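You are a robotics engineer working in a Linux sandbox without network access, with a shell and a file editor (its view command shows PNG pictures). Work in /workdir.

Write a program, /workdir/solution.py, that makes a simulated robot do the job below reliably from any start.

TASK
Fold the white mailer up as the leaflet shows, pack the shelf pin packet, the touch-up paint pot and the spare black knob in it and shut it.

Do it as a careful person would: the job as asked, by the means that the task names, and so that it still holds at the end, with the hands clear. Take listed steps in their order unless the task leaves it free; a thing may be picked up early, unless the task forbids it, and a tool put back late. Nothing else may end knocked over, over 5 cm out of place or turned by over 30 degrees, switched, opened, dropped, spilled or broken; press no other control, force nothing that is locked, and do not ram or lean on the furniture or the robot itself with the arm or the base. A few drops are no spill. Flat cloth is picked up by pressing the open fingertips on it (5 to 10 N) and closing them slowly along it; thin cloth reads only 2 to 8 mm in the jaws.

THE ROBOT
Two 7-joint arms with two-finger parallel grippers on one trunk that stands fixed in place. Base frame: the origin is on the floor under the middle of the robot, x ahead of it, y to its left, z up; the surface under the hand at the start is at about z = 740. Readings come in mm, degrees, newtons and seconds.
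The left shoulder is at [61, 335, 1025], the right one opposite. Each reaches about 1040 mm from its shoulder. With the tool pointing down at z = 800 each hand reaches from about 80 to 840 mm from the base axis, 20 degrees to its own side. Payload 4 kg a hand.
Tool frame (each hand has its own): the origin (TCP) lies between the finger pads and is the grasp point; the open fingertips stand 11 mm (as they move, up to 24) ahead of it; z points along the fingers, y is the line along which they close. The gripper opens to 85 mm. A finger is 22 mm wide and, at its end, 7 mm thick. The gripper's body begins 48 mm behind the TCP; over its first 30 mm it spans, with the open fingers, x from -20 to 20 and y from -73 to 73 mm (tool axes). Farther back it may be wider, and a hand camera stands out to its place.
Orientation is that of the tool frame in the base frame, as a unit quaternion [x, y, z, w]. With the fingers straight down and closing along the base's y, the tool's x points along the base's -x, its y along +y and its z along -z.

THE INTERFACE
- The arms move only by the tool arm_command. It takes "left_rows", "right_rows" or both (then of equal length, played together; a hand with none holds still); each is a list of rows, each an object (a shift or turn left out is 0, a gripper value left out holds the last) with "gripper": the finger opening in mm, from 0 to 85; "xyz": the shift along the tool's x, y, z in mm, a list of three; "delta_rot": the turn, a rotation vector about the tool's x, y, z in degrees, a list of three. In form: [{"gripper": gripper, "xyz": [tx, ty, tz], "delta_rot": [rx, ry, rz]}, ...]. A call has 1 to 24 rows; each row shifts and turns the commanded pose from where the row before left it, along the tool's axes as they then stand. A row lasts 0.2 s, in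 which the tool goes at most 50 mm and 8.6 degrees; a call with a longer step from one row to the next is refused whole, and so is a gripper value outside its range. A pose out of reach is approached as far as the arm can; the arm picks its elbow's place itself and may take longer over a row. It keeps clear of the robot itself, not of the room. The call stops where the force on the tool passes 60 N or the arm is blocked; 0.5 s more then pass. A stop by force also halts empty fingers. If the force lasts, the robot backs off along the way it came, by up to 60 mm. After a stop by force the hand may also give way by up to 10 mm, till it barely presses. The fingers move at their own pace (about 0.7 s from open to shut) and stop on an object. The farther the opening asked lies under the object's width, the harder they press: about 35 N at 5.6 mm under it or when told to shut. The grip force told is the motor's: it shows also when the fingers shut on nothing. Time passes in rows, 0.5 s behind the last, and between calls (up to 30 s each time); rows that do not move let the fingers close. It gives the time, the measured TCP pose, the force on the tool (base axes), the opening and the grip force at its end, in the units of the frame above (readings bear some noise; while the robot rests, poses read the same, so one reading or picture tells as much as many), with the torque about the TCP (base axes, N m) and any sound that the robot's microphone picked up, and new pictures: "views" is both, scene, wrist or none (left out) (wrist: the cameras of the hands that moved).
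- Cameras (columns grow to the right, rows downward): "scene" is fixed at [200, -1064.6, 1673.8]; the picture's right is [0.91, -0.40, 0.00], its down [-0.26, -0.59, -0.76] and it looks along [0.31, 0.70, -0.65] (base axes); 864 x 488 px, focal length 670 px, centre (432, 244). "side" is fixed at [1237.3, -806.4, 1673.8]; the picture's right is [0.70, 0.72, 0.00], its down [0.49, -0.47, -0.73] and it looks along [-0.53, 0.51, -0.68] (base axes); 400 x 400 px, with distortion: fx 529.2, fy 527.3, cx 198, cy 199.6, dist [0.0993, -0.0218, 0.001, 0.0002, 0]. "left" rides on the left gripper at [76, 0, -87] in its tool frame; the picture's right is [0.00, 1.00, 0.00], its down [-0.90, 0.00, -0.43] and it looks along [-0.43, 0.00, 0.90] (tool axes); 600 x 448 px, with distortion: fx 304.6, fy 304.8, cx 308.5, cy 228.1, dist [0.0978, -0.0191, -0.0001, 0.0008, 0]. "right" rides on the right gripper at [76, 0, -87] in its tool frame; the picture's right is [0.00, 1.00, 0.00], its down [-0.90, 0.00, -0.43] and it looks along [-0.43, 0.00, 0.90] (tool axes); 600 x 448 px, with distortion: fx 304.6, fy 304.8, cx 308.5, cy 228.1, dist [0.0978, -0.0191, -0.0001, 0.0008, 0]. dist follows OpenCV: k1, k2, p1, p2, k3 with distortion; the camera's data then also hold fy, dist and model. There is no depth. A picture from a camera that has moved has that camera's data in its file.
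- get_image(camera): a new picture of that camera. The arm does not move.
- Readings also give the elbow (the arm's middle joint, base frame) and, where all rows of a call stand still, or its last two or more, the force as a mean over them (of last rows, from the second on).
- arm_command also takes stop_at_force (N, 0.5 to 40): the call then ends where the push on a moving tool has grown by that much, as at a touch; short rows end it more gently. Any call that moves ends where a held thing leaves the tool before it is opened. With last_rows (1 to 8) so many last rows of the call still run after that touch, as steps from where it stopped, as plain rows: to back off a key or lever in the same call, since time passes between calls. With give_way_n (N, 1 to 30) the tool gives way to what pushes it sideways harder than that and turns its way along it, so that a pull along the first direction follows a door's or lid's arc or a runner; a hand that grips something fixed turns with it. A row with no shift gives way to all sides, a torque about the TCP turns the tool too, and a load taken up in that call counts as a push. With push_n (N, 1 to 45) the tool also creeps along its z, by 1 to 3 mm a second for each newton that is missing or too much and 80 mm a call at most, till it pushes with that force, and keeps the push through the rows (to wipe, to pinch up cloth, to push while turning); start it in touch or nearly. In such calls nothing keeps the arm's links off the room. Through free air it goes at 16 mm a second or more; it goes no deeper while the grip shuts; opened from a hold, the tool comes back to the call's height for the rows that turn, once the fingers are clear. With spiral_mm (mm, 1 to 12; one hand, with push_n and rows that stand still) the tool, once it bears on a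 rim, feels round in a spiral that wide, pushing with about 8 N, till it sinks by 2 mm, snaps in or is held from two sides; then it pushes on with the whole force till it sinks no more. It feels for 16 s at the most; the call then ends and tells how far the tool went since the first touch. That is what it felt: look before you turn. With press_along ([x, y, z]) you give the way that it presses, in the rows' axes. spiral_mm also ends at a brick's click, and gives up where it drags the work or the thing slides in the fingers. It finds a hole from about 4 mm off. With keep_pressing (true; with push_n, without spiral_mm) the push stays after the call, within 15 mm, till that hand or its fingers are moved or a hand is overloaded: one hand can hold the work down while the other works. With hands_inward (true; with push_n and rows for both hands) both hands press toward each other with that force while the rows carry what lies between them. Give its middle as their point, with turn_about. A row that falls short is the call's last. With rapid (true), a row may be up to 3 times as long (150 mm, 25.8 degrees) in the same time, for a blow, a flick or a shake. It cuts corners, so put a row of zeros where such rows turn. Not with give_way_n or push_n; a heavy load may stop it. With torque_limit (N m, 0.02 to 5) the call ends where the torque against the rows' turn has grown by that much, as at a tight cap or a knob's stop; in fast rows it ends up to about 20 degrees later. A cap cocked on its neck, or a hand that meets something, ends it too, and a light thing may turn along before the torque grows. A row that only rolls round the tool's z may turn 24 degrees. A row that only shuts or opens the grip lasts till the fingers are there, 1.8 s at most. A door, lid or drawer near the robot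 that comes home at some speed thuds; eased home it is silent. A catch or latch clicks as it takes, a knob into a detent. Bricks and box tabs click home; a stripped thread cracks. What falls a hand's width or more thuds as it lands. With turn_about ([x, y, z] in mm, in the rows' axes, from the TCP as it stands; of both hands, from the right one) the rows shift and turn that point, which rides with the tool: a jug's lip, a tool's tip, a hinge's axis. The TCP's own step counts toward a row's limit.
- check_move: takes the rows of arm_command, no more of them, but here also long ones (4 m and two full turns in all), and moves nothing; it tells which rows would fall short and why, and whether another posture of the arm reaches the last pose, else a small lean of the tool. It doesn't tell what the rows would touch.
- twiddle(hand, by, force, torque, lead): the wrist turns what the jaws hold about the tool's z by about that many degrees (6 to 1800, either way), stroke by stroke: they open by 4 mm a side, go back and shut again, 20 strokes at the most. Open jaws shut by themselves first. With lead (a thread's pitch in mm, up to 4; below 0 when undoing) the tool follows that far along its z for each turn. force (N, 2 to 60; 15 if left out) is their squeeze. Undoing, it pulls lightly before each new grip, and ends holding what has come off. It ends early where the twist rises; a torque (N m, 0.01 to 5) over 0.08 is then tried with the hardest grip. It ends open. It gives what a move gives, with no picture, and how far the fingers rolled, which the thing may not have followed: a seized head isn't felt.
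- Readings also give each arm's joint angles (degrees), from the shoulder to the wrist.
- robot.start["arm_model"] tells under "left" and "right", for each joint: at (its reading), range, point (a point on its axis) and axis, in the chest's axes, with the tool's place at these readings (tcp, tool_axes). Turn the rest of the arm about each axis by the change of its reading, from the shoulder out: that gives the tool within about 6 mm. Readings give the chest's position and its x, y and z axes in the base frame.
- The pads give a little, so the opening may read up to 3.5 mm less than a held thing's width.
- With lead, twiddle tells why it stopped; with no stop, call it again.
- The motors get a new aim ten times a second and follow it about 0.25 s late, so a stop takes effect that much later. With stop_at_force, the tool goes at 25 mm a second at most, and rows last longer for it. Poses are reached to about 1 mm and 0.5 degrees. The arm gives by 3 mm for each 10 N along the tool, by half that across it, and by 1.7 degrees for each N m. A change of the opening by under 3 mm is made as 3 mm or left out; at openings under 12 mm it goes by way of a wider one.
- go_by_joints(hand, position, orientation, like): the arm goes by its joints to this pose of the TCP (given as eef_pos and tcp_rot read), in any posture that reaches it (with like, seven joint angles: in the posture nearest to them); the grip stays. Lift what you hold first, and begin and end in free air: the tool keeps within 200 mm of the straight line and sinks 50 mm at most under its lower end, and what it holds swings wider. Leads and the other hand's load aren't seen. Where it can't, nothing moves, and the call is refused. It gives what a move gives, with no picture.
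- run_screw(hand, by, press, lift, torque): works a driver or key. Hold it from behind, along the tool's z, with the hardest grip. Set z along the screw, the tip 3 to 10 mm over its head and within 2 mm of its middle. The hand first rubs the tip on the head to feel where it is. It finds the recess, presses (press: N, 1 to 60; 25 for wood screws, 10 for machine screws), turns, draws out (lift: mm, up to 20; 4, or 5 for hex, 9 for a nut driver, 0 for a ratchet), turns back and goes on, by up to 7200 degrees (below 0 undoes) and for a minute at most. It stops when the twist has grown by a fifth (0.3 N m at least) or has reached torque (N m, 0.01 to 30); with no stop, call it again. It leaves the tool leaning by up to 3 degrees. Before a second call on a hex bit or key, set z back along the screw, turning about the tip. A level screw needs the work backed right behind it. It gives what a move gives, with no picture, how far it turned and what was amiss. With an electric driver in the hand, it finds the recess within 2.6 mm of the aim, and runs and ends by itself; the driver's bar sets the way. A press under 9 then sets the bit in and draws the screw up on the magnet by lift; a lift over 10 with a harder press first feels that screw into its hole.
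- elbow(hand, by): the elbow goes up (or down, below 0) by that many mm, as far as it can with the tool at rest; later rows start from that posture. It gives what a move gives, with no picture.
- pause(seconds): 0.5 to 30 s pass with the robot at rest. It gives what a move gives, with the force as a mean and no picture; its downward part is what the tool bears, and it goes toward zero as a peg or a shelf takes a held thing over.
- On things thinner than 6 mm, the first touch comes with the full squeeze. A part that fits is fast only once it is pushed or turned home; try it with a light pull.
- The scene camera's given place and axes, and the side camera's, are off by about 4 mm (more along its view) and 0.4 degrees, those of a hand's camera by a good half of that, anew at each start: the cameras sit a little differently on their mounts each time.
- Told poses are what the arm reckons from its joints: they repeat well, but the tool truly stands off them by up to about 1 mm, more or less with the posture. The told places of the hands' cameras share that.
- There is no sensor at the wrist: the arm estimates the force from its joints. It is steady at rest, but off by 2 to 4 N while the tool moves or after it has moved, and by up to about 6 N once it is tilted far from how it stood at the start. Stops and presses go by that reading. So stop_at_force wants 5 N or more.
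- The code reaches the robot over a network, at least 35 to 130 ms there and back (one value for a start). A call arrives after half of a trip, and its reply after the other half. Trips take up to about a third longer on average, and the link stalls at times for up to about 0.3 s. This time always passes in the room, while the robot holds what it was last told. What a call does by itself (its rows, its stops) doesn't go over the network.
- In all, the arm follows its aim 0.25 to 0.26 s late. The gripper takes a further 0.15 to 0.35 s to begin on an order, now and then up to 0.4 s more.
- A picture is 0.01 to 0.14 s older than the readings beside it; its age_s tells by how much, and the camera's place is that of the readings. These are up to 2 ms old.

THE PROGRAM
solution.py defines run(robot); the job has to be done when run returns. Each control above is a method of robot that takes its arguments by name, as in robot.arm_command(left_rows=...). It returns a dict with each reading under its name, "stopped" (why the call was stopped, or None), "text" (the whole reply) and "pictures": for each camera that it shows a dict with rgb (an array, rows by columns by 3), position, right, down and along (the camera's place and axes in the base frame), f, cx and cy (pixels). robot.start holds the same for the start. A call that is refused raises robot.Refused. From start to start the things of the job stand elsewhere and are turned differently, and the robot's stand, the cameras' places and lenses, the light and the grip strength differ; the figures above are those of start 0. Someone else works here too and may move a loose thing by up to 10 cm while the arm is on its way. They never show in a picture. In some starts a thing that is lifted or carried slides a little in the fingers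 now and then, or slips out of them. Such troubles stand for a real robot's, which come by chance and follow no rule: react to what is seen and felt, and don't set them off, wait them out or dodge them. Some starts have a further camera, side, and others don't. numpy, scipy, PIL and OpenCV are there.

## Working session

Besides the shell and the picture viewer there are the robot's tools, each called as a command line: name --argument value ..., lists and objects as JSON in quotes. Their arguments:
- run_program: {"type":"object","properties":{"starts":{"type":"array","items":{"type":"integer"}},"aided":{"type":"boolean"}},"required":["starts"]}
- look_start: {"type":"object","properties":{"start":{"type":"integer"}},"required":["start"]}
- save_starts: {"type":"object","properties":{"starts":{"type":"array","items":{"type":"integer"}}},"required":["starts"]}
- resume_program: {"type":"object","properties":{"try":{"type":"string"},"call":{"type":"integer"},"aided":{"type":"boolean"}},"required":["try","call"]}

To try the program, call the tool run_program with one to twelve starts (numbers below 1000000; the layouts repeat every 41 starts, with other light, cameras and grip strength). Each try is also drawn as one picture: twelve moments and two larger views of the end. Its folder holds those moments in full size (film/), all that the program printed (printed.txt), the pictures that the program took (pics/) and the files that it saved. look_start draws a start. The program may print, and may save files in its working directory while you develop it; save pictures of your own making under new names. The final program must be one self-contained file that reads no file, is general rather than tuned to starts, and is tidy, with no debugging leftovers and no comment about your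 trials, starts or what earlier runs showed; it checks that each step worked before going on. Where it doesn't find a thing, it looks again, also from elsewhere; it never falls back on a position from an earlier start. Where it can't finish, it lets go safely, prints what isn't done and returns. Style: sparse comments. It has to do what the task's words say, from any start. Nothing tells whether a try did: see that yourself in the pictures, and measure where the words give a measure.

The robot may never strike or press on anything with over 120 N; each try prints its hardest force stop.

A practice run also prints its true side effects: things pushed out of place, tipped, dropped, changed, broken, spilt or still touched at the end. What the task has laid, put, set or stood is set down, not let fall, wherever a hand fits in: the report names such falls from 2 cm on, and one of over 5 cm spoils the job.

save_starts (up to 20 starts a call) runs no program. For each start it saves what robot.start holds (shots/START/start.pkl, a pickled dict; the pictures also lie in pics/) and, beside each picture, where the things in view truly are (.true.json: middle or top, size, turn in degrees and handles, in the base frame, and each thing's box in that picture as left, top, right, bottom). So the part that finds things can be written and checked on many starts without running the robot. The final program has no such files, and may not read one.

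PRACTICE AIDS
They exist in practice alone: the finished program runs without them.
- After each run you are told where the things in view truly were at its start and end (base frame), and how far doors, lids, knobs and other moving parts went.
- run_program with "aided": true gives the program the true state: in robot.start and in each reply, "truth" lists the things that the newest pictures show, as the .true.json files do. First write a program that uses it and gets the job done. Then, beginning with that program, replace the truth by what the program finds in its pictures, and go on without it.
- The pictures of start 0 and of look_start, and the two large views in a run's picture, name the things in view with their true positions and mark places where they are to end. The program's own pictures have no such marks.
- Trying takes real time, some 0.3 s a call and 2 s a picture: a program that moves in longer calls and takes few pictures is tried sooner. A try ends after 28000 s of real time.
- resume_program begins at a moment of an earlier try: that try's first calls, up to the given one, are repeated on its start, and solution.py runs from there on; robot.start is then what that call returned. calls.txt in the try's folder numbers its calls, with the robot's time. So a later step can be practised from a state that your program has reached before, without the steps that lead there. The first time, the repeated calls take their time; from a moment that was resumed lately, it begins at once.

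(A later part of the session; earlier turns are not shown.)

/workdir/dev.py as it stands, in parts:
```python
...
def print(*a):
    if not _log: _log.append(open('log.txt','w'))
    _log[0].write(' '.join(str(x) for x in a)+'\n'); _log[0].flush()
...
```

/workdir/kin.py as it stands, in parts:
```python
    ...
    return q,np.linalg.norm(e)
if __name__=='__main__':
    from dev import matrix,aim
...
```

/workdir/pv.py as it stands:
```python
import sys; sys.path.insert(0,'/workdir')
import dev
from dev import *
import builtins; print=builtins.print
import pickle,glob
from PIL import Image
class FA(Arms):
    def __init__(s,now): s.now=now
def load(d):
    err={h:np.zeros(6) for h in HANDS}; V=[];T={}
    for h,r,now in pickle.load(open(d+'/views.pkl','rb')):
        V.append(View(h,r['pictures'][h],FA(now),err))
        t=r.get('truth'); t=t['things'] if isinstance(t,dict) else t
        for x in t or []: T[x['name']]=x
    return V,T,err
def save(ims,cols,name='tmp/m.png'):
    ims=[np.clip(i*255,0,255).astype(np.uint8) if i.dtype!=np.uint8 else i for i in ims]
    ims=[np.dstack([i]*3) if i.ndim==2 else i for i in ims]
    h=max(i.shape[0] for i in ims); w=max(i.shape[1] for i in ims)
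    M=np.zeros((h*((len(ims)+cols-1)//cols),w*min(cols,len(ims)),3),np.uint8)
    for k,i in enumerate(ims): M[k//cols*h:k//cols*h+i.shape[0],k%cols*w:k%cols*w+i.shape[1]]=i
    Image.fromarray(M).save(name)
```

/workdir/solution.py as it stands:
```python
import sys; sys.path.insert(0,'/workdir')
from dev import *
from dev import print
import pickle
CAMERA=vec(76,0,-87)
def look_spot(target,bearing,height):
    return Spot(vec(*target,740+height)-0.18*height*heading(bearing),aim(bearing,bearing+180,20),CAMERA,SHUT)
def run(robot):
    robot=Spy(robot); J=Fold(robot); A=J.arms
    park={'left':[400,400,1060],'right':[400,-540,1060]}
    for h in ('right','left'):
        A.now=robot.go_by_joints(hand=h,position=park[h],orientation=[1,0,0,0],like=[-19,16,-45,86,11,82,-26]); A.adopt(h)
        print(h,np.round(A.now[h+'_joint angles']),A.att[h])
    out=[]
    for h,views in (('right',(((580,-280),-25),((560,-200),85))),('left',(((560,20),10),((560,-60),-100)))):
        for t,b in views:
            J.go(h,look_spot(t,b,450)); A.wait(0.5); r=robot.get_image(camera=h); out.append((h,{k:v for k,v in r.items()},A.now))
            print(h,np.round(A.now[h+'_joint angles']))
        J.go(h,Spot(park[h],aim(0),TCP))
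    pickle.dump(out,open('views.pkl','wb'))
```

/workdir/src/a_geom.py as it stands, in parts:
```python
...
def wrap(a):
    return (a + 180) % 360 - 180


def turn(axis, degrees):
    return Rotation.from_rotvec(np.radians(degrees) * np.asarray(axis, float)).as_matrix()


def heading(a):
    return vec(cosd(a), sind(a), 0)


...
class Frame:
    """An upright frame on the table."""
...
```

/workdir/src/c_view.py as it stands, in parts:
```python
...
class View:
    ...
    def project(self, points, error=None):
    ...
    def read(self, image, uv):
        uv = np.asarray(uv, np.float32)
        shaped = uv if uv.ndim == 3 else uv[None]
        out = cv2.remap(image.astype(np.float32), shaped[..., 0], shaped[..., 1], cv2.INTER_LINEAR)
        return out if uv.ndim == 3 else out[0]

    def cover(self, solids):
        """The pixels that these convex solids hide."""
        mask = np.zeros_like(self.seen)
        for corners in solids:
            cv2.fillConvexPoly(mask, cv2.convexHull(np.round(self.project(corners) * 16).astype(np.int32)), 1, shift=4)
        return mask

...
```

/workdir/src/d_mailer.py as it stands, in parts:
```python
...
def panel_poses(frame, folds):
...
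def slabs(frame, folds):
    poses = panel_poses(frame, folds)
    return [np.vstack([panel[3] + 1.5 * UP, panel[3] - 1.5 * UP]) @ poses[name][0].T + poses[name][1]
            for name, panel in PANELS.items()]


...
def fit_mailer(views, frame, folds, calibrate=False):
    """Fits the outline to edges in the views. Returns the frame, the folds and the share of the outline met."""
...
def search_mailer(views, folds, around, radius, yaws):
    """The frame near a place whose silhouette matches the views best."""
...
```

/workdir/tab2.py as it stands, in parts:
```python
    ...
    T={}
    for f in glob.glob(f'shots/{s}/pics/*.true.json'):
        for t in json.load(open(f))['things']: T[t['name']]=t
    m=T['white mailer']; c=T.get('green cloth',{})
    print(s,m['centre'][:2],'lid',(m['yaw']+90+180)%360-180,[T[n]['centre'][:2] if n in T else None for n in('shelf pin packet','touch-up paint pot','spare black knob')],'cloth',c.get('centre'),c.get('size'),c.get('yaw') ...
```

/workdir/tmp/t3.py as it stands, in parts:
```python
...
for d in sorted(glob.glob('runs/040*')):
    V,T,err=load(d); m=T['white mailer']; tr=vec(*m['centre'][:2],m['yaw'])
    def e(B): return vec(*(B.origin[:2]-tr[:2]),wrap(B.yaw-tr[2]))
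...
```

View /workdir/tmp/m.png

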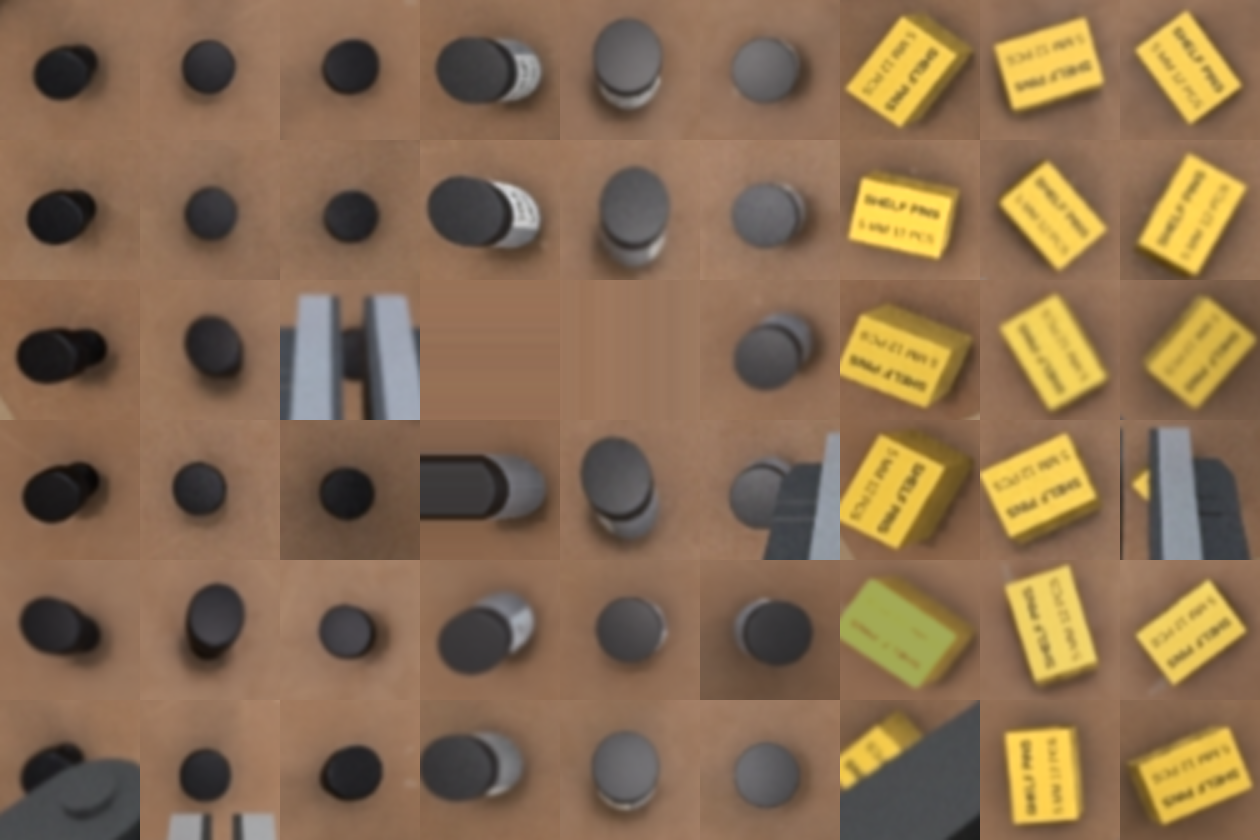

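```bash
cd /workdir; mv src/e_fold.py src/g_fold.py; cat > src/e_things.py <<'E'


PACKET, POT, KNOB = 'shelf pin packet', 'paint pot', 'black knob'


def rings(*levels):
    return np.array([radius * heading(a) + z * UP for radius, z in levels for a in range(0, 360, 20)])


SOLIDS = {PACKET: np.array([(x, y, z) for x in (-26, 26) for y in (-18, 18) for z in (0, 20)], float),
          POT: rings((17, 0), (18, 30)), KNOB: rings((10, 0), (15, 17), (15, 25))}
RADIUS = {PACKET: 30, POT: 18, KNOB: 15}


def likeness(view, name, hidden):
    """From -1 to 1: yellow for the packet, colourless for the other two."""
    r, g, b = np.moveaxis(view.rgb, -1, 0)
    if name == PACKET:
        like = np.minimum((g - 1.27 * b) / (g + 0.1) / 0.1 - 2, (r - 0.75 * g) / 0.05)
    else:
        like = 3 - (np.maximum(r, g) - b) / (r + b + 0.15) / 0.035
    return np.clip(like, -1, 1) * view.seen * (1 - hidden)


def match_thing(views, likes, name, frame):
    """Slides the thing to where it covers most of its colour. Returns its frame and how well it fits, up to 1."""
    def tally(place, margin=0):
        solid = Frame(*place[:2], frame.origin[2], place[2]).out(SOLIDS[name])
        covers = [view.cover([solid]) for view in views]
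        if margin:
            covers = [cv2.dilate(c, np.ones((margin, margin), np.uint8)) - c for c in covers]
        return sum(cv2.mean(like, c)[0] * cv2.countNonZero(c) for like, c in zip(likes, covers)), covers

    place = vec(*frame.origin[:2], frame.yaw)
    ways = np.diag([1, 1, 3])[:3 if name == PACKET else 2]
    if name == PACKET:
        place = max((vec(*place[:2], yaw) for yaw in range(0, 180, 15)), key=lambda p: tally(p)[0])
    best = tally(place)[0]
    for step in (4, 4, 2, 2, 1, 1, 0.5):
        for trial in np.vstack([ways, -ways]) * step:
            score = tally(place + trial)[0]
            if score > best:
                best, place = score, place + trial
    means = []
    for margin in (0, 9):
        score, covers = tally(place, margin)
        means.append(score / max(sum(cv2.mean(abs(like), c)[0] * cv2.countNonZero(c) for like, c in zip(likes, covers)), 150))
    return Frame(*place[:2], frame.origin[2], place[2]), (means[0] - means[1]) / 2


def find_things(views, names, mailer, table):
    """The frames of those of the named things that the views show on the table."""
    hidden = [cv2.dilate(view.cover(mailer), np.ones((5, 5), np.uint8)) for view in views]
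    found = {}
    for kind in ([n for n in names if n == PACKET], [n for n in names if n != PACKET]):
        if not kind:
            continue
        likes = [likeness(view, kind[0], h) for view, h in zip(views, hidden)]
        seen = sum(view.read(like, view.project(table.cells + 18 * UP)) for view, like in zip(views, likes))
        size = RADIUS[kind[-1]] / table.cell
        score = (cv2.GaussianBlur(seen, (0, 0), 0.5 * size) - cv2.GaussianBlur(seen, (0, 0), 1.4 * size)) * (table.inside > 5)
        fits = []
        for k in range(len(kind) + 3):
            _, top, _, (i, j) = cv2.minMaxLoc(score)
            cv2.circle(score, (i, j), int(1.8 * size), 0, -1)
            if top > 0.25:
                fits += [(*match_thing(views, likes, name, Frame(*table.cells[j, i], 0)), name) for name in kind]
        for frame, quality, name in sorted(fits, key=lambda fit: -fit[1]):
            apart = all(np.linalg.norm(frame.origin - other.origin) > 25 for other in found.values())
            if quality > 0.55 and apart and name not in found:
                found[name] = frame
    return found


class Table:
    """Distance maps of the table top: inward from its rim, and outward from cloth and from what stands on it."""
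    cell = 4

    def __init__(self, views, mailer, height):
        y, x = np.meshgrid(np.arange(-760, 480, self.cell), np.arange(200, 1000, self.cell))
        self.cells = np.stack([x, y, 0 * x + height], -1).astype(float)
        brown, green, card, seen = np.zeros((4, *x.shape))
        for view in views:
            r, g, b = np.moveaxis(view.rgb + 0.01, -1, 0)
            uv = view.project(self.cells)
            bare = view.seen * (1 - view.cover(mailer))
            brown += view.read(bare * (abs(r / g - 1.31) < 0.08) * (abs(g / b - 1.28) < 0.12) * (r > 0.3), uv)
            green += view.read(bare * (g > 1.12 * r) * (g > b), uv)
            card += view.read(view.seen - bare, uv)
            seen += view.read(bare, uv)
        top = self.hull(ndimage.binary_opening(brown > np.maximum(0.5, 0.4 * seen), iterations=3))
        cloth = self.hull(ndimage.binary_opening(ndimage.binary_closing(green > 0.5, iterations=2), iterations=3))
        self.inside = -self.distance(top)
        self.near = np.percentile([x[column, 0].min() for column in top.T if column.any()], 30)
        beyond = (self.inside < 0) & (x > self.near + 330)
        taken = (self.inside > 0) & (brown < 0.5) & (card < 0.5) & (x > self.near + 330) | beyond
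        self.cloth = self.distance(cloth)
        self.standing = self.distance(ndimage.binary_opening(taken & ~cloth, iterations=9))

    @staticmethod
    def hull(mask):
        parts, count = ndimage.label(mask)
        sizes = np.bincount(parts.ravel())
        points = np.argwhere(mask & (sizes[parts] > 250))[:, ::-1]
        out = np.zeros(mask.shape, np.uint8)
        if len(points):
            cv2.fillConvexPoly(out, cv2.convexHull(points.astype(np.int32)), 1)
        return out > 0

    def distance(self, mask):
        if not mask.any():
            return np.full(mask.shape, 1000.0)
        return self.cell * (ndimage.distance_transform_edt(~mask) - ndimage.distance_transform_edt(mask))

    def at(self, field, points):
        index = (np.asarray(points)[..., :2] - self.cells[0, 0, :2]) / self.cell
        return ndimage.map_coordinates(field, np.moveaxis(index, -1, 0), order=1, mode='nearest')
E
cat > tmp/t5.py <<'E'
from pv import *
import time
ims=[]
N={PACKET:'shelf pin packet',POT:'touch-up paint pot',KNOB:'spare black knob'}
for d in sorted(glob.glob('runs/040*')):
    V,T,err=load(d)
    B=search_mailer(V,{},vec(560,-150,740),300,range(0,360,4)); B,_,q=fit_mailer(V,B,{},True)
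    t=time.time(); tb=Table(V,slabs(B,{}),740); t1=time.time()
    F=find_things(V,list(N),slabs(B,{}),tb); t2=time.time()
    print(d,tb.near,round(t1-t,1),round(t2-t1,1),*[f"{n} {F[n].origin[:2]-T[N[n]]['centre'][:2]}"+(f" {wrap(2*(F[n].yaw-T[N[n]]['yaw']))/2}" if n==PACKET else '') if n in F else n+' MISSING' for n in N])
    im=np.zeros(tb.cells.shape,np.float32); w=np.zeros(im.shape[:2])
    for v in V:
        uv=v.project(tb.cells); s=v.read(v.seen,uv); im+=v.read(v.rgb,uv)*s[...,None]; w+=s
    im/=np.maximum(w,1e-3)[...,None]
    for f,c in((tb.inside,(1,1,0)),(tb.cloth,(0,1,1)),(tb.standing,(1,0,0))): im[(f>0)&(f<5)]=c
    ims.append(cv2.resize(im[::-1,::-1],None,fx=1.3,fy=1.3))
save(ims,4)
E
./R tmp/t5.py
```

```text
runs/040_start0 380.0 0.1 0.7 shelf pin packet [0.5 0. ] 0.0 paint pot [0. 0.] black knob [1. 1.]
runs/040_start13 332.0 0.0 0.5 shelf pin packet [1.5 0. ] -1.0 paint pot [ 0.5 -2.5] black knob [ 1. -2.]
runs/040_start15 432.0 0.1 1.1 shelf pin packet [-1. -1.] -1.0 paint pot [-2.5 -3. ] black knob [-0.5 -5.5]
runs/040_start21 332.0 0.0 0.7 shelf pin packet [0.  2.5] 0.5 paint pot [-0.5  1. ] black knob [1. 3.]
runs/040_start22 332.0 0.1 0.5 shelf pin packet [1.5 0.5] 1.5 paint pot [2.  0.5] black knob [-0.5 -1. ]
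runs/040_start28 332.0 0.0 0.5 shelf pin packet [0. 1.] -1.5 paint pot [0. 0.] black knob [-2.   0.5]
runs/040_start3 332.0 0.1 0.8 shelf pin packet [ 0. -1.] -1.5 paint pot [ 0.  -1.5] black knob [-1.5  1. ]
runs/040_start8 432.0 0.1 0.8 shelf pin packet [ 2.5 -1. ] 1.0 paint pot [ 3. -1.] black knob [-252.5 -559. ]
```

View /workdir/tmp/m.png

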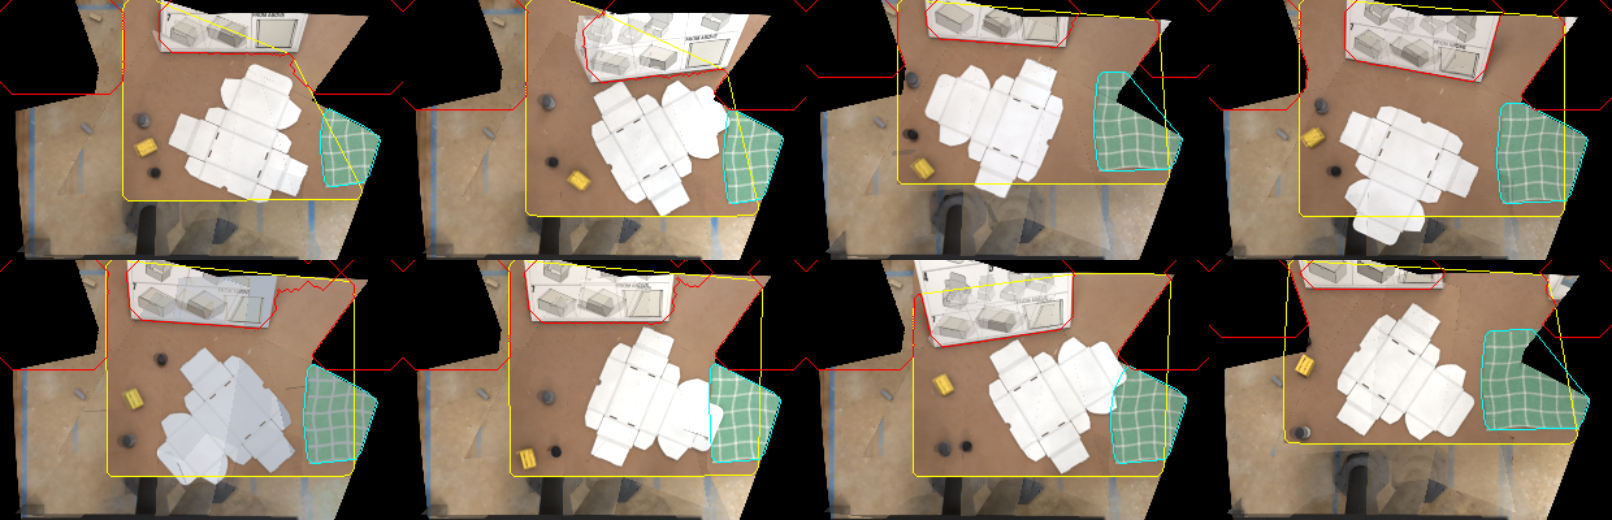

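```bash
cd /workdir; cat runs/039_start0/solution.py; cat runs/039_start0/log.txt | cut -c1-220 | head -50; echo; cat runs/038_start0/log.txt | cut -c1-200 | head -40
```

```text
import sys; sys.path.insert(0,'/workdir')
from dev import *
from dev import print
def run(robot):
    robot=Spy(robot); J=Fold(robot); A=J.arms
    for swing,to,N,n,r in ((-68,(570,-250),12,20,95),(68,(570,-250),12,10,95),(-68,(570,-250),12,20,120),(68,(570,-250),12,20,70)):
        B=J.box=true_box(robot,quiet=True); c0=B.out([0,50,3]); c1=vec(*to,743)
        def att(h,t): return aim(90*SIDE[h]+swing*(t-.5),90*SIDE[h]+swing*(t-.5),20)
        def at(h,t,z): return Spot(c0+t*(c1-c0)+r*heading(90*SIDE[h]+swing*(t-.5))+UP*(z+sole(att(h,t))),att(h,t),grip=SHUT)
        A.move({h:[at(h,0,80),at(h,0,15)] for h in HANDS})
        A.move({h:[at(h,0,15-19*t) for t in np.linspace(0,1,4)] for h in HANDS})
        A.move({h:[at(h,0,-4)]*4+[at(h,t,-4) for t in np.linspace(0,1,n)] for h in HANDS},push_n=N,swing=8.4); show(A,B,'end')
        A.move({h:[at(h,1,5),at(h,1,15),at(h,1,80)] for h in HANDS})
        for h in HANDS: A.adopt(h)
        N=true_box(robot,quiet=True); print('   got',wrap(N.yaw-B.yaw),'of',swing,'centre err',N.out([0,50,3])-c1)
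   lag #4 left [-1.6 -0.5  3.1] [  52   55    8   76  -19   30 -157]
   note #5 ['left hand out of reach, approached as far as the arm can: row 24 (row 24: joint 4 at its end (1 is at the shoulder); short by 6.0 ']
    end l [-112.5   57.3    5.7] F[-1.9 -6.7 14.9] w0 r [71.3 27.8  6.2] F[ 2.8  5.9 12.5] w0
   note #6 ['left hand out of reach, approached as far as the arm can: row 1 (row 1: joint 4 at its end (1 is at the shoulder); short by 10.0 m', 'stopped in row 2 (right hand): the held thing left the tool; the commande
   note #7 ['left hand out of reach, approached as far as the arm can: row 1 (row 1: joint 4 at its end (1 is at the shoulder); short by 4.0 mm', 'stopped in row 2 (left hand): the held thing left the tool; the commanded
   note #8 ['left hand out of reach, approached as far as the arm can: row 2 (row 2: joint 4 at its end (1 is at the shoulder); short by 4.0 mm']
   got -43.0 of -68 centre err [-6.9 -4.3  0. ]
   note #13 ['left hand out of reach, approached as far as the arm can: row 1 (row 1: joint 4 at its end (1 is at the shoulder); short by 20.0 m']
   note #14 ['left hand out of reach, approached as far as the arm can: row 1 (row 1: joint 4 at its end (1 is at the shoulder); short by 7.0 mm']
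   note #15 ['left hand out of reach, approached as far as the arm can: row 1 (row 1: joint 4 at its end (1 is at the shoulder); short by 19.0 m']
    end l [-81.2  -3.   20.2] F[ 1.6  0.5 -0.5] w4 r [80.7 99.4  6.3] F[ 0.  -0.4  9.6] w0
   note #16 ['stopped in row 4 (right hand): the held thing left the tool; the commanded pose is now the measured one']
   got 6.0 of 68 centre err [6.8 1.1 0. ]
   note #24 ['left hand out of reach, approached as far as the arm can: row 24 (row 24: joint 4 at its end (1 is at the shoulder); short by 7.0 ']
    end l [-98.5  -7.4   5.8] F[ 3.9 -5.1 13.8] w0 r [112.7 103.7   6.2] F[-4.1  6.7 14.5] w0
   note #25 ['left hand out of reach, approached as far as the arm can: row 1 (row 1: joint 4 at its end (1 is at the shoulder); short by 9.0 mm']
   got -35.0 of -68 centre err [ 3.5 -1.9  0. ]
   note #30 ['left hand out of reach, approached as far as the arm can: row 1 (row 1: joint 4 at its end (1 is at the shoulder); short by 11.0 m', 'stopped in row 1 (right hand): the held thing left the tool; the command
   note #31 ['left hand out of reach, approached as far as the arm can: row 4 (row 4: joint 4 at its end (1 is at the shoulder); short by 6.0 mm']
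   note #32 ['left hand out of reach, approached as far as the arm can: row 1 (row 1: joint 4 at its end (1 is at the shoulder); short by 30.0 m']
   note #33 ['left hand out of reach, approached as far as the arm can: row 1 (row 1: joint 4 at its end (1 is at the shoulder); short by 33.0 m', 'stopped in row 2 (right hand): the force on the tool passed its limit at
    end l [-40.1 -37.5  20.3] F[-0.   1.7 -0.8] w4 r [ 36.5 110.    6.8] F[-0.4  0.5  3.1] w3
   got 0.0 of 68 centre err [ 2.5 -2.9  0. ]

    down l [-51.9 -30.7   6.3] F[ 0.6 -2.7  8.8] w0 r [ 53.2 129.1   6.2] F[ 2.  -0.2  5.4] w0
    end l [-112.8   63.3    5.8] F[-0.3 -3.7 11. ] w0 r [70.9 26.5  6.1] F[2.7 3.5 9.6] w0
   note #6 ['stopped in row 3 (right hand): the held thing left the tool; the commanded pose is now the measured one']
   got -40.0 of -68 centre err [-6.5 -4.1  0. ]
    down l [-87.8  15.8   6.2] F[2.3 0.6 3.7] w0 r [87.6 85.9  6.2] F[0.6 0.5 8.9] w0
   note #14 ['stopped in row 13 (left hand): the held thing left the tool; the commanded pose is now the measured one']
    end l [  8.1 -42.    6.1] F[-0.9  0.6  5.9] w0 r [-27.7 144.2   6.5] F[1.4 1.5 4.8] w0
   note #16 ['stopped in row 3 (right hand): the held thing left the tool; the commanded pose is now the measured one']
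   got 43.0 of 80 centre err [-0.7 -5.3  0. ]
   lag #23 left [ 0.6 -1.8  3.5] [  40   57   -2   72  -21   39 -117]
    down l [-47.4 -30.2   6.2] F[1.1 0.1 3.7] w0 r [ 49.2 132.2   6.1] F[-0.3 -0.6  7.4] w0
    end l [-88.7  85.5   5.8] F[-0.1 -7.3 15.9] w0 r [84.4 21.1  6.1] F[ 2.8  5.3 15.6] w0
   note #25 ['stopped in row 4 (left hand): the held thing left the tool; the commanded pose is now the measured one']
   got -53.0 of -80 centre err [-10.5   5.4   0. ]
    down l [-29.5 -39.9   6.2] F[2.6 1.1 4.5] w0 r [ 28.5 140.7   6.5] F[ 1.2 -1.2  6.8] w0
    end l [-70.5 -44.3   5.8] F[ 8.3  0.5 13.2] w0 r [-16.  131.8   6.5] F[3.5 2.6 9. ] w0
   note #34 ['stopped in row 3 (left hand): the held thing left the tool; the commanded pose is now the measured one']
   got 0.0 of 0 centre err [-10.5  -7.6   0. ]
```

```bash
cd /workdir; grep -h -o "heard[^']*" runs/0[23]*/log.txt | sort | uniq -c; grep -h -o "stopped in row [0-9]* ([a-z ]*): [a-z ]*" runs/*/log.txt | sed 's/row [0-9]*/row N/' | sort | uniq -c; grep -h "note" runs/0[123]*/log.txt | grep -v "stopped in row\|out of reach\|heard" | cut -c1-200 | sed 's/#[0-9]*//' | sort | uniq -c | sort -rn | head; cat runs/031_start2/solution.py runs/036_start2/solution.py; python - <<'E'
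import pickle
r=pickle.load(open('runs/040_start0/views.pkl','rb'))[0][2]; print(list(r)); print(r['text'][:900])
E
```

```text
      3 heard: click, click
      6 stopped in row N (left hand): the force on the tool passed its limit at 
      8 stopped in row N (left hand): the held thing left the tool
      1 stopped in row N (right hand): the force on the tool passed its limit at 
     19 stopped in row N (right hand): the held thing left the tool
      1   note 9.7 {'left': [4.7, -0.7, 15.4], 'right': [-7.7, -4.0, -0.0]} []
      1   note 7.2 {'left': [0.1, -0.9, 15.6], 'right': [-1.7, -1.6, 1.1]} []
      1   note 6.8 {'left': [-0.6, -0.3, 10.6]} []
      1   note 52.5 {'left': [0.0, 0.1, -1.2]} ['stops so far: 2, the hardest at 60 N']
      1   note 51.6 {'left': [-1.0, -1.1, -1.9]} ['stops so far: 4, the hardest at 76 N']
      1   note 50.6 {'left': [2.1, -1.9, 14.6], 'right': [0.5, 0.0, -0.5]} ['stops so far: 2, the hardest at 60 N']
      1   note 49.3 {'right': [4.0, 1.3, 0.1]} ['stops so far: 3, the hardest at 76 N']
      1   note 48.3 {'right': [0.2, 0.2, -0.5]} ['stops so far: 2, the hardest at 60 N']
      1   note 48.0 {'right': [-2.0, -1.7, -2.2]} ['stops so far: 3, the hardest at 76 N']
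      1   note 46.8 {'right': [0.3, 0.4, -0.5]} ['stops so far: 2, the hardest at 60 N']
import sys; sys.path.insert(0,'/workdir')
from dev import *
from dev import print
def run(robot):
    robot=Spy(robot); J=Fold(robot); A=J.arms; B=J.box=true_box(robot)
    J.side_wall('right','left'); truth(robot)
    J.let_go('left'); J.go('left',B.spot([200,-20,200],aim(270,0,30)))
    J.box=true_box(robot)
    J.take_front_wall('right'); J.slide_box('right',Frame(470,-300,740,90)); J.box=true_box(robot)
    J.ear('left',-1); J.ear('left',1); truth(robot)
    J.side_wall('left','right'); truth(robot)
    J.let_go('right'); truth(robot)
import sys; sys.path.insert(0,'/workdir')
from dev import *
from dev import print
HIDE.update(['ear','wall'])
def run(robot):
    robot=Spy(robot); J=Fold(robot); A=J.arms; B=J.box=Frame(480,-80,740,180)
    J.tuck_in(); J.go('right',A.shifted('right',vec(0,-60,60))); truth(robot); A.wait(20); truth(robot)
['stopped', 'text', 'time', 'left_eef_pos', 'left_tcp_rot', 'left_force', 'left_mean force', 'left_ft_torque', 'left_gripper_width', 'left_gripper_force', 'left_joint angles', 'left_elbow', 'right_eef_pos', 'right_tcp_rot', 'right_force', 'right_mean force', 'right_ft_torque', 'right_gripper_width', 'right_gripper_force', 'right_joint angles', 'right_elbow', 'chest position', 'chest axes', 'truth', 'pictures']
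time: 20.0
left_eef_pos: [399.9, 400.0, 1059.9]
left_tcp_rot: [1.0, -0.002, 0.0, 0.002]
left_force: [-1.2, -1.1, -1.1]
left_mean force: [-1.14, -1.08, -1.15]
left_ft_torque: [-0.04, -0.17, 0.24]
left_gripper_width: 85.1
left_gripper_force: 0.1
left_joint angles: [-44.2, 8.1, -36.9, 97.0, 4.8, 76.6, 6.6]
left_elbow: [95.1, 372.9, 1442.1]
right_eef_pos: [469.4, -228.5, 1082.4]
right_tcp_rot: [0.961, -0.215, 0.171, 0.038]
right_force: [1.2, -0.5, 0.2]
right_mean force: [0.87, -0.4, 0.19]
right_ft_torque: [0.22, 0.21, -0.2]
right_gripper_width: 4.5
right_gripper_force: 0.0
right_joint angles: [-22.6, 10.9, -56.4, 96.4, 28.2, 68.5, -66.1]
right_elbow: [126.1, -366.1, 1439.1]
chest position: [0.1, 0.1, 1024.7]
chest axes: [[1.0, 0.0, 0.0], [0.0, 1.0, 0.0], [0.0, 0.0, 1.0]]
```

```bash
cd /workdir; cat > src/f_route.py <<'E'


def patch(x0, x1, y0, y1):
    return np.array([(x, y, 0) for x in (x0, x1) for y in (y0, y1)], float)


class Router:
    """Finds ways for the mailer over the table that keep it off the things, the leaflet and the cloth."""

    def __init__(self, table, things, folds):
        self.table = table
        self.solid = np.clip(20 - table.standing, 0, 30)
        for name, frame in things.items():
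            self.solid += np.clip(RADIUS[name] + 16 - np.linalg.norm(table.cells - frame.origin, axis=2), 0, None)
        self.cloth = np.clip(-table.cloth, 0, None) * 0.02
        self.void = np.clip(25 - table.inside, 0, 40) * 0.3
        self.shape = [slab for slab in slabs(Frame(0, 0, 0, 0), folds) if slab[:, 2].min() < 35]

    def load(self, field, shapes, yaw):
        """For each place of the mailer, how much of the field these shapes cover."""
        half = 90
        kernel = np.zeros((2 * half + 1,) * 2, np.float32)
        for corners in shapes:
            cells = (corners @ turn(UP, yaw).T)[:, 1::-1] / self.table.cell + half
            cv2.fillConvexPoly(kernel, cv2.convexHull(np.round(cells).astype(np.int32)), 1)
        return cv2.filter2D(field.astype(np.float32), -1, kernel, borderType=cv2.BORDER_REPLICATE)

    def passing(self, yaw):
        x, y, _ = np.moveaxis(self.table.cells, -1, 0)
        far = np.clip(np.hypot(x - 61, abs(y) + 335) - 820, 0, None)
        return (self.load(self.solid + self.cloth, self.shape, yaw) + self.load(self.void, [PANELS['base'][3]], yaw)
                + 0.05 * far ** 2)

    def ending(self, yaw, xs, ys, zones):
        """xs and ys: least, best and most. zones: patches the hands need, with weights for things and cloth."""
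        cost = 2 * self.passing(yaw)
        for values, (least, best, most) in zip(np.moveaxis(self.table.cells, -1, 0), (xs, ys)):
            cost += 0.002 * (values - best) ** 2 + 0.5 * (values - np.clip(values, least, most)) ** 2
        for zone, solid, cloth in zones:
            cost += self.load(solid * self.solid + cloth * np.clip(8 - self.table.cloth, 0, 20), [zone], yaw)
        return cost

    def gain(self, start, yaw, *wishes):
        """How much better the best place is than the present one."""
        return self.table.at(self.ending(start.yaw, *wishes), start.origin[None])[0] - self.ending(yaw, *wishes).min()

    def way(self, start, yaw, *wishes):
        swing, best = wrap(yaw - start.yaw), (np.inf, None)
        stride = 0.015 * (np.arange(-8, 9) * self.table.cell) ** 2
        ending = self.ending(yaw, *wishes)
        for swing in [swing] + [swing - 360 * np.sign(swing)] * bool(abs(swing) > 110):
            yaws = start.yaw + swing * np.r_[[0] * 4, np.linspace(0, 1, math.ceil(abs(swing) / 10) + 1), [1] * 4]
            ahead = [ending]
            for a in yaws[-2::-1]:
                least = ndimage.grey_erosion(ahead[0], structure=-stride[:, None])
                ahead.insert(0, ndimage.grey_erosion(least, structure=-stride[None]) + 0.5 * self.passing(a))
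            place, frames = start.origin, []
            for a, costs in zip(yaws, ahead):
                costs = costs + 0.015 * np.sum((self.table.cells - place) ** 2, 2)
                place = self.table.cells[np.unravel_index(costs.argmin(), costs.shape)]
                frames.append(Frame(*place, a))
            total = self.table.at(ahead[0], start.origin[None])[0] + abs(swing)
            if total < best[0]:
                best = (total, frames)
        return best[1]
E
cat > tmp/t6.py <<'E'
from pv import *
import time,json
N={PACKET:'shelf pin packet',POT:'touch-up paint pot',KNOB:'spare black knob'}
def synth(s):
    T={}
    for f in glob.glob(f'shots/{s}/pics/*.true.json'):
        t=json.load(open(f)); t=t['things'] if isinstance(t,dict) else t
        for x in t: T[x['name']]=x
    if not all(n in T for n in list(N.values())+['green cloth','white mailer']): return None
    tb=Table.__new__(Table); y,x=np.meshgrid(np.arange(-760,480,4),np.arange(200,1000,4)); tb.cells=np.stack([x,y,0*x+740],-1).astype(float)
    c=np.array(T['green cloth']['corners'])[:,:2]; near=tb.near=c[:,0].min()-42
    m=np.zeros(x.shape,np.uint8); cv2.fillConvexPoly(m,cv2.convexHull(np.round((c-(200,-760))[:,::-1]/4).astype(np.int32)),1)
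    th={n:Frame(*T[k]['centre'][:2],740,T[k]['yaw']) for n,k in N.items()}
    left=c[:,1].max()+610
    tb.cloth=tb.distance(m>0); tb.inside=-tb.distance((x>near)&(y<left)); tb.standing=tb.distance((x>near+420)&(y<left-150)&(y>left-550))
    w=T['white mailer']; return tb,th,Frame(*w['centre'][:2],740,w['yaw'])
def draw(tb,th,fr):
    im=np.zeros(tb.cells.shape,np.uint8); im[tb.inside>0]=(150,105,80); im[tb.cloth<0]=(60,140,90); im[tb.standing<0]=(200,60,60)
    K=2; im=cv2.resize(im,None,fx=K,fy=K)
    px=lambda P:np.round((np.asarray(P)[...,1::-1]-(-760,200))/4*K).astype(np.int32)
    for n,f in th.items(): cv2.circle(im,tuple(map(int,px(f.origin))),RADIUS[n]*K//4,(255,220,0),-1)
    for f,folds,col in fr:
        m=np.zeros(im.shape[:2],np.uint8)
        for s in slabs(f,folds): cv2.fillConvexPoly(m,cv2.convexHull(px(s)),1)
        cv2.drawContours(im,cv2.findContours(m,0,1)[0],-1,col,1)
    return im[::-1,::-1][60:360,60:560].copy()
def intr(tb,th,frames,folds):
    a=c=s=-99
    for f in frames:
        P=panel_poses(f,folds); pts=np.vstack([RIMS[n][0]@P[n][0].T+P[n][1] for n in PANELS]); pts=pts[pts[:,2]<772]
        a=max(a,*[RADIUS[n]-np.linalg.norm((pts-t.origin)[:,:2],axis=1).min() for n,t in th.items()]); c=max(c,-tb.at(tb.cloth,pts).min()); s=max(s,-tb.at(tb.standing,pts).min())
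    return f'({frames[-1].origin[0]-tb.near:.0f},{frames[-1].origin[1]:.0f}) i{a:.0f} c{c:.0f} s{s:.0f}'
if __name__=='__main__':
  ims=[]
  for s in range(31):
    r=synth(s)
    if r is None: print(s,'-'); continue
    tb,th,B=r; n=tb.near; t=time.time()
    flat=((n+165,n+180,625),(-260,-130,40))
    w1=Router(tb,th,{}).way(B,180,*flat,[(patch(-8,68,-158,-100),3,0.3),(patch(-20,60,265,322),3,0.03)])
    f1={'front':85}; w2=Router(tb,th,f1).way(w1[-1],180,*flat,[(patch(-20,60,265,322),3,1)])
    f2={'front':85,'back':90}; side=((n+90,n+110,545),(-330,-180,-20))
    def z(s): return [(patch(s*200,s*265,-30,30),3,0),(patch(s*85,s*165,-130,130),2,0),(patch(s*100,s*320,-190,60),0.15,0),(patch(-s*40,-s*85,-95,-50),2,0)]
    w3=Router(tb,th,f2).way(w2[-1],90,*side,z(-1))
    f3={**f2,('outer',-1):90,('top',-1):90,('inner',-1):90,('ear',-1,1):90,('ear',-1,-1):90}; w4=Router(tb,th,f3).way(w3[-1],90,*side,z(1))
    print(s,f'n{n:.0f} sw{w1[-1].yaw-B.yaw:.0f} start',intr(tb,th,[B],{}),'|',intr(tb,th,w1,{}),'|',intr(tb,th,w2[-1:],f1),'|',intr(tb,th,w3,f2),'|',intr(tb,th,w4[-1:],f3))
    ims.append(draw(tb,th,[(B,{},(120,120,120)),(w1[-1],{},(255,255,255)),(w3[-1],f2,(0,255,255)),(w4[-1],f3,(255,0,255))])); cv2.putText(ims[-1],str(s),(5,20),0,0.6,(255,255,0),1)
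  print(time.time()-t); save([cv2.resize(i,None,fx=.7,fy=.7,interpolation=cv2.INTER_AREA) for i in ims],5)
E
./R tmp/t6.py
```

```text
0 -
1 -
2 -
3 -
4 -
5 -
6 -
7 -
8 -
9 -
10 -
11 -
12 -
13 -
14 -
15 -
16 -
17 -
18 -
19 -
20 -
21 -
22 n323 sw138 start (213,-253) i-47 c-44 s-21 | (185,-144) i-27 c-21 s-20 | (185,-144) i-56 c-50 s-25 | (133,-172) i-18 c-84 s-29 | (125,-304) i-99 c-80 s-99
23 -
24 -
25 -
26 -
27 -
28 -
29 -
30 -
2.4731218814849854
```

```bash
cd /workdir; python - <<'E'
import json,glob
for s in range(0,31,3):
    T={}
    for f in glob.glob(f'shots/{s}/pics/*.true.json'):
        t=json.load(open(f)); t=t['things'] if isinstance(t,dict) else t
        for x in t: T[x['name']]=x
    print(s,[n for n in T if 'mailer' not in n])
E
cat tab2.py
```

```text
0 ['shelf pin packet', 'touch-up paint pot', 'spare black knob']
3 ['shelf pin packet', 'touch-up paint pot', 'spare black knob']
6 ['shelf pin packet', 'touch-up paint pot', 'spare black knob']
9 ['shelf pin packet', 'touch-up paint pot', 'spare black knob']
12 ['shelf pin packet', 'touch-up paint pot', 'spare black knob']
15 ['shelf pin packet', 'touch-up paint pot', 'spare black knob']
18 ['shelf pin packet', 'touch-up paint pot', 'spare black knob']
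21 ['shelf pin packet', 'touch-up paint pot', 'spare black knob']
24 ['shelf pin packet', 'touch-up paint pot', 'spare black knob']
27 ['shelf pin packet', 'touch-up paint pot', 'spare black knob']
30 ['shelf pin packet', 'touch-up paint pot', 'spare black knob']
import json,glob,pickle,numpy as np
for s in range(31):
    T={}
    for f in glob.glob(f'shots/{s}/pics/*.true.json'):
        for t in json.load(open(f))['things']: T[t['name']]=t
    m=T['white mailer']; c=T.get('green cloth',{})
    print(s,m['centre'][:2],'lid',(m['yaw']+90+180)%360-180,[T[n]['centre'][:2] if n in T else None for n in('shelf pin packet','touch-up paint pot','spare black knob')],'cloth',c.get('centre'),c.get('size'),c.get('yaw'))
```

```bash
cd /workdir; python - <<'E'
s=open('tmp/t6.py').read()
s=s.replace("+['green cloth','white mailer']","+['white mailer']")
a=s.index("    c=np.array(T['green cloth']"); b=s.index("    th={n:")
s=s[:a]+'''    from rect import load as ld,project
    g=0
    for f in glob.glob(f'shots/{s}/pics/*.png'):
        cam=ld(f[:-4]); r_,g_,b_=np.moveaxis(cam['rgb']+1.,-1,0); q=project(cam,tb.cells).astype(np.float32)
        g=g+cv2.remap(((g_>1.15*r_)&(g_>b_)).astype(np.float32),q[...,0],q[...,1],1)
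    m=Table.hull(ndimage.binary_opening(ndimage.binary_closing(g>.5,iterations=2),iterations=3)); c=tb.cells[m][:,:2]
    if not len(c): return None
    near=tb.near=min((332,380,432),key=lambda v:abs(v-(c[:,0].min()-42)))
'''+s[b:]
open('tmp/t6.py','w').write(s)
E
./R tmp/t6.py
```

```text
0 n380 sw-68 start (141,-255) i-39 c-46 s-5 | (180,-184) i-23 c-8 s-22 | (180,-148) i-72 c-82 s-33 | (164,-236) i-17 c-56 s-28 | (164,-332) i-99 c-88 s-99
1 n332 sw15 start (218,-132) i-34 c10 s13 | (164,-140) i-23 c14 s-21 | (168,-80) i-48 c-50 s-45 | (136,-192) i-17 c5 s-40 | (136,-300) i-99 c-20 s-99
2 n332 sw-6 start (230,-134) i-44 c-49 s25 | (192,-160) i-38 c-26 s-21 | (192,-136) i-87 c-50 s-21 | (128,-220) i-18 c-30 s-21 | (200,-276) i-85 c-99 s-99
3 n332 sw-32 start (215,-239) i-99 c20 s6 | (192,-160) i-16 c9 s-21 | (192,-136) i-46 c-50 s-21 | (180,-224) i-17 c3 s-20 | (188,-312) i-81 c-64 s-99
4 n380 sw-105 start (160,-238) i-36 c148 s-99 | (108,-140) i-2 c140 s-80 | (100,-56) i-12 c99 s-99 | (80,-212) i-10 c120 s-99 | (84,-304) i-99 c57 s-99
5 n332 sw-95 start (164,-158) i-51 c-35 s25 | (168,-80) i-21 c-20 s-19 | (168,-76) i-75 c-50 s-45 | (132,-152) i-18 c-41 s-44 | (104,-236) i-99 c-80 s-99
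6 n332 sw7 start (220,-84) i-45 c21 s15 | (152,-52) i-18 c9 s-21 | (168,-16) i-41 c-50 s-45 | (104,-132) i-20 c-5 s-49 | (104,-252) i-99 c-7 s-99
7 n380 sw-114 start (137,-157) i-27 c-92 s-11 | (168,-132) i-21 c-24 s-20 | (168,-132) i-99 c-50 s-45 | (124,-164) i-29 c-85 s-48 | (108,-264) i-99 c-99 s-99
8 n432 sw34 start (227,-74) i-75 c142 s-99 | (124,24) i-11 c127 s-99 | (100,72) i-17 c114 s-99 | (80,-60) i-10 c131 s-99 | (80,-172) i-99 c61 s-99
9 n332 sw-138 start (159,-149) i-40 c-88 s-35 | (164,-92) i-17 c-9 s-20 | (168,-76) i-99 c-50 s-45 | (124,-164) i-17 c-29 s-49 | (124,-252) i-99 c-64 s-99
10 n432 sw-93 start (121,-133) i-41 c-69 s-23 | (164,-88) i-17 c-4 s-18 | (168,-84) i-80 c-50 s-45 | (112,-156) i-34 c-45 s-49 | (112,-280) i-99 c-44 s-99
11 n332 sw-98 start (165,-114) i-49 c-23 s27 | (164,-32) i-18 c-5 s-22 | (168,-24) i-49 c-50 s-45 | (124,-136) i-57 c-5 s-44 | (88,-216) i-99 c-48 s-99
12 n332 sw-101 start (141,-111) i-29 c-37 s2 | (164,-44) i-19 c-4 s-22 | (168,-32) i-99 c-50 s-45 | (124,-136) i-28 c-13 s-49 | (124,-204) i-99 c-68 s-99
13 n332 sw-30 start (207,-255) i-66 c11 s-9 | (192,-264) i-17 c38 s-20 | (192,-176) i-21 c-54 s-21 | (212,-256) i-17 c6 s-20 | (212,-332) i-48 c-88 s-99
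14 n332 sw-114 start (151,-175) i-17 c-22 s7 | (164,-84) i-18 c-4 s-18 | (168,-80) i-38 c-50 s-45 | (120,-152) i-23 c-45 s-49 | (100,-264) i-99 c-56 s-99
15 n432 sw-158 start (172,-167) i-49 c-99 s-40 | (168,-88) i-20 c-25 s-20 | (168,-88) i-99 c-50 s-45 | (112,-164) i-17 c-41 s-49 | (112,-252) i-99 c-76 s-99
16 n380 sw-81 start (112,-115) i-22 c-90 s-30 | (168,-88) i-19 c-28 s-20 | (168,-88) i-68 c-50 s-45 | (124,-160) i-44 c-45 s-49 | (124,-216) i-99 c-99 s-99
17 n380 sw0 start (232,-30) i-41 c-99 s23 | (192,-80) i-18 c-50 s-21 | (192,-80) i-95 c-50 s-21 | (136,-156) i-16 c-41 s-25 | (140,-212) i-88 c-99 s-99
18 n380 sw-119 start (181,-133) i-14 c140 s-99 | (108,-80) i-11 c135 s-99 | (96,-12) i-17 c112 s-99 | (80,-132) i-13 c128 s-99 | (80,-256) i-99 c60 s-99
19 n380 sw-14 start (189,-239) i-99 c57 s-19 | (188,-180) i-61 c18 s-20 | (188,-140) i-79 c-50 s-25 | (144,-232) i-17 c-20 s-28 | (124,-332) i-99 c-48 s-99
20 n380 sw24 start (155,-126) i-47 c29 s-58 | (164,-84) i-17 c11 s-49 | (168,-32) i-35 c-50 s-45 | (144,-144) i-17 c-5 s-40 | (140,-244) i-99 c-28 s-99
21 n332 sw114 start (190,-139) i-45 c-62 s-88 | (164,-108) i-16 c5 s-42 | (168,-80) i-91 c-50 s-45 | (120,-164) i-18 c-34 s-49 | (120,-268) i-99 c-52 s-99
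22 n332 sw138 start (204,-253) i-47 c-40 s-33 | (188,-132) i-19 c-9 s-20 | (188,-132) i-43 c-50 s-25 | (124,-172) i-18 c-73 s-29 | (124,-304) i-99 c-68 s-99
23 n332 sw-88 start (182,-261) i-48 c5 s41 | (168,-144) i-18 c-3 s-21 | (168,-144) i-72 c-50 s-45 | (148,-184) i-16 c-72 s-36 | (140,-16) i-16 c-99 s-99
24 n380 sw-41 start (199,-117) i-63 c-58 s7 | (188,-112) i-17 c-14 s-20 | (188,-84) i-42 c-50 s-25 | (160,-192) i-18 c-4 s-20 | (168,-228) i-53 c-96 s-99
25 n380 sw-95 start (136,-168) i-53 c21 s-7 | (164,-76) i-16 c5 s-19 | (168,-32) i-67 c-50 s-45 | (124,-148) i-20 c-5 s-49 | (124,-240) i-99 c-32 s-99
26 n380 sw25 start (212,-58) i-38 c-80 s0 | (188,-84) i-40 c-50 s-21 | (188,-84) i-87 c-50 s-25 | (124,-156) i-48 c-45 s-25 | (124,-212) i-99 c-99 s-99
27 n380 sw-87 start (141,-154) i-18 c136 s-99 | (356,-84) i-15 c124 s-99 | (376,4) i-16 c113 s-99 | (76,-108) i-9 c132 s-99 | (76,-248) i-99 c83 s-99
28 n332 sw23 start (245,-229) i-93 c38 s37 | (188,-144) i-24 c13 s-16 | (188,-144) i-78 c-50 s-25 | (168,-212) i-21 c-36 s-20 | (168,-324) i-99 c-60 s-99
29 n332 sw-96 start (159,-42) i-29 c-56 s20 | (164,12) i-17 c-20 s-19 | (168,16) i-61 c-50 s-45 | (124,-96) i-69 c-5 s-44 | (92,-164) i-99 c-60 s-99
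30 n380 sw-108 start (192,-114) i-33 c-36 s52 | (164,-40) i-16 c-5 s-20 | (168,-36) i-62 c-50 s-45 | (124,-140) i-21 c-13 s-48 | (132,-220) i-99 c-56 s-99
0.8272271156311035
```

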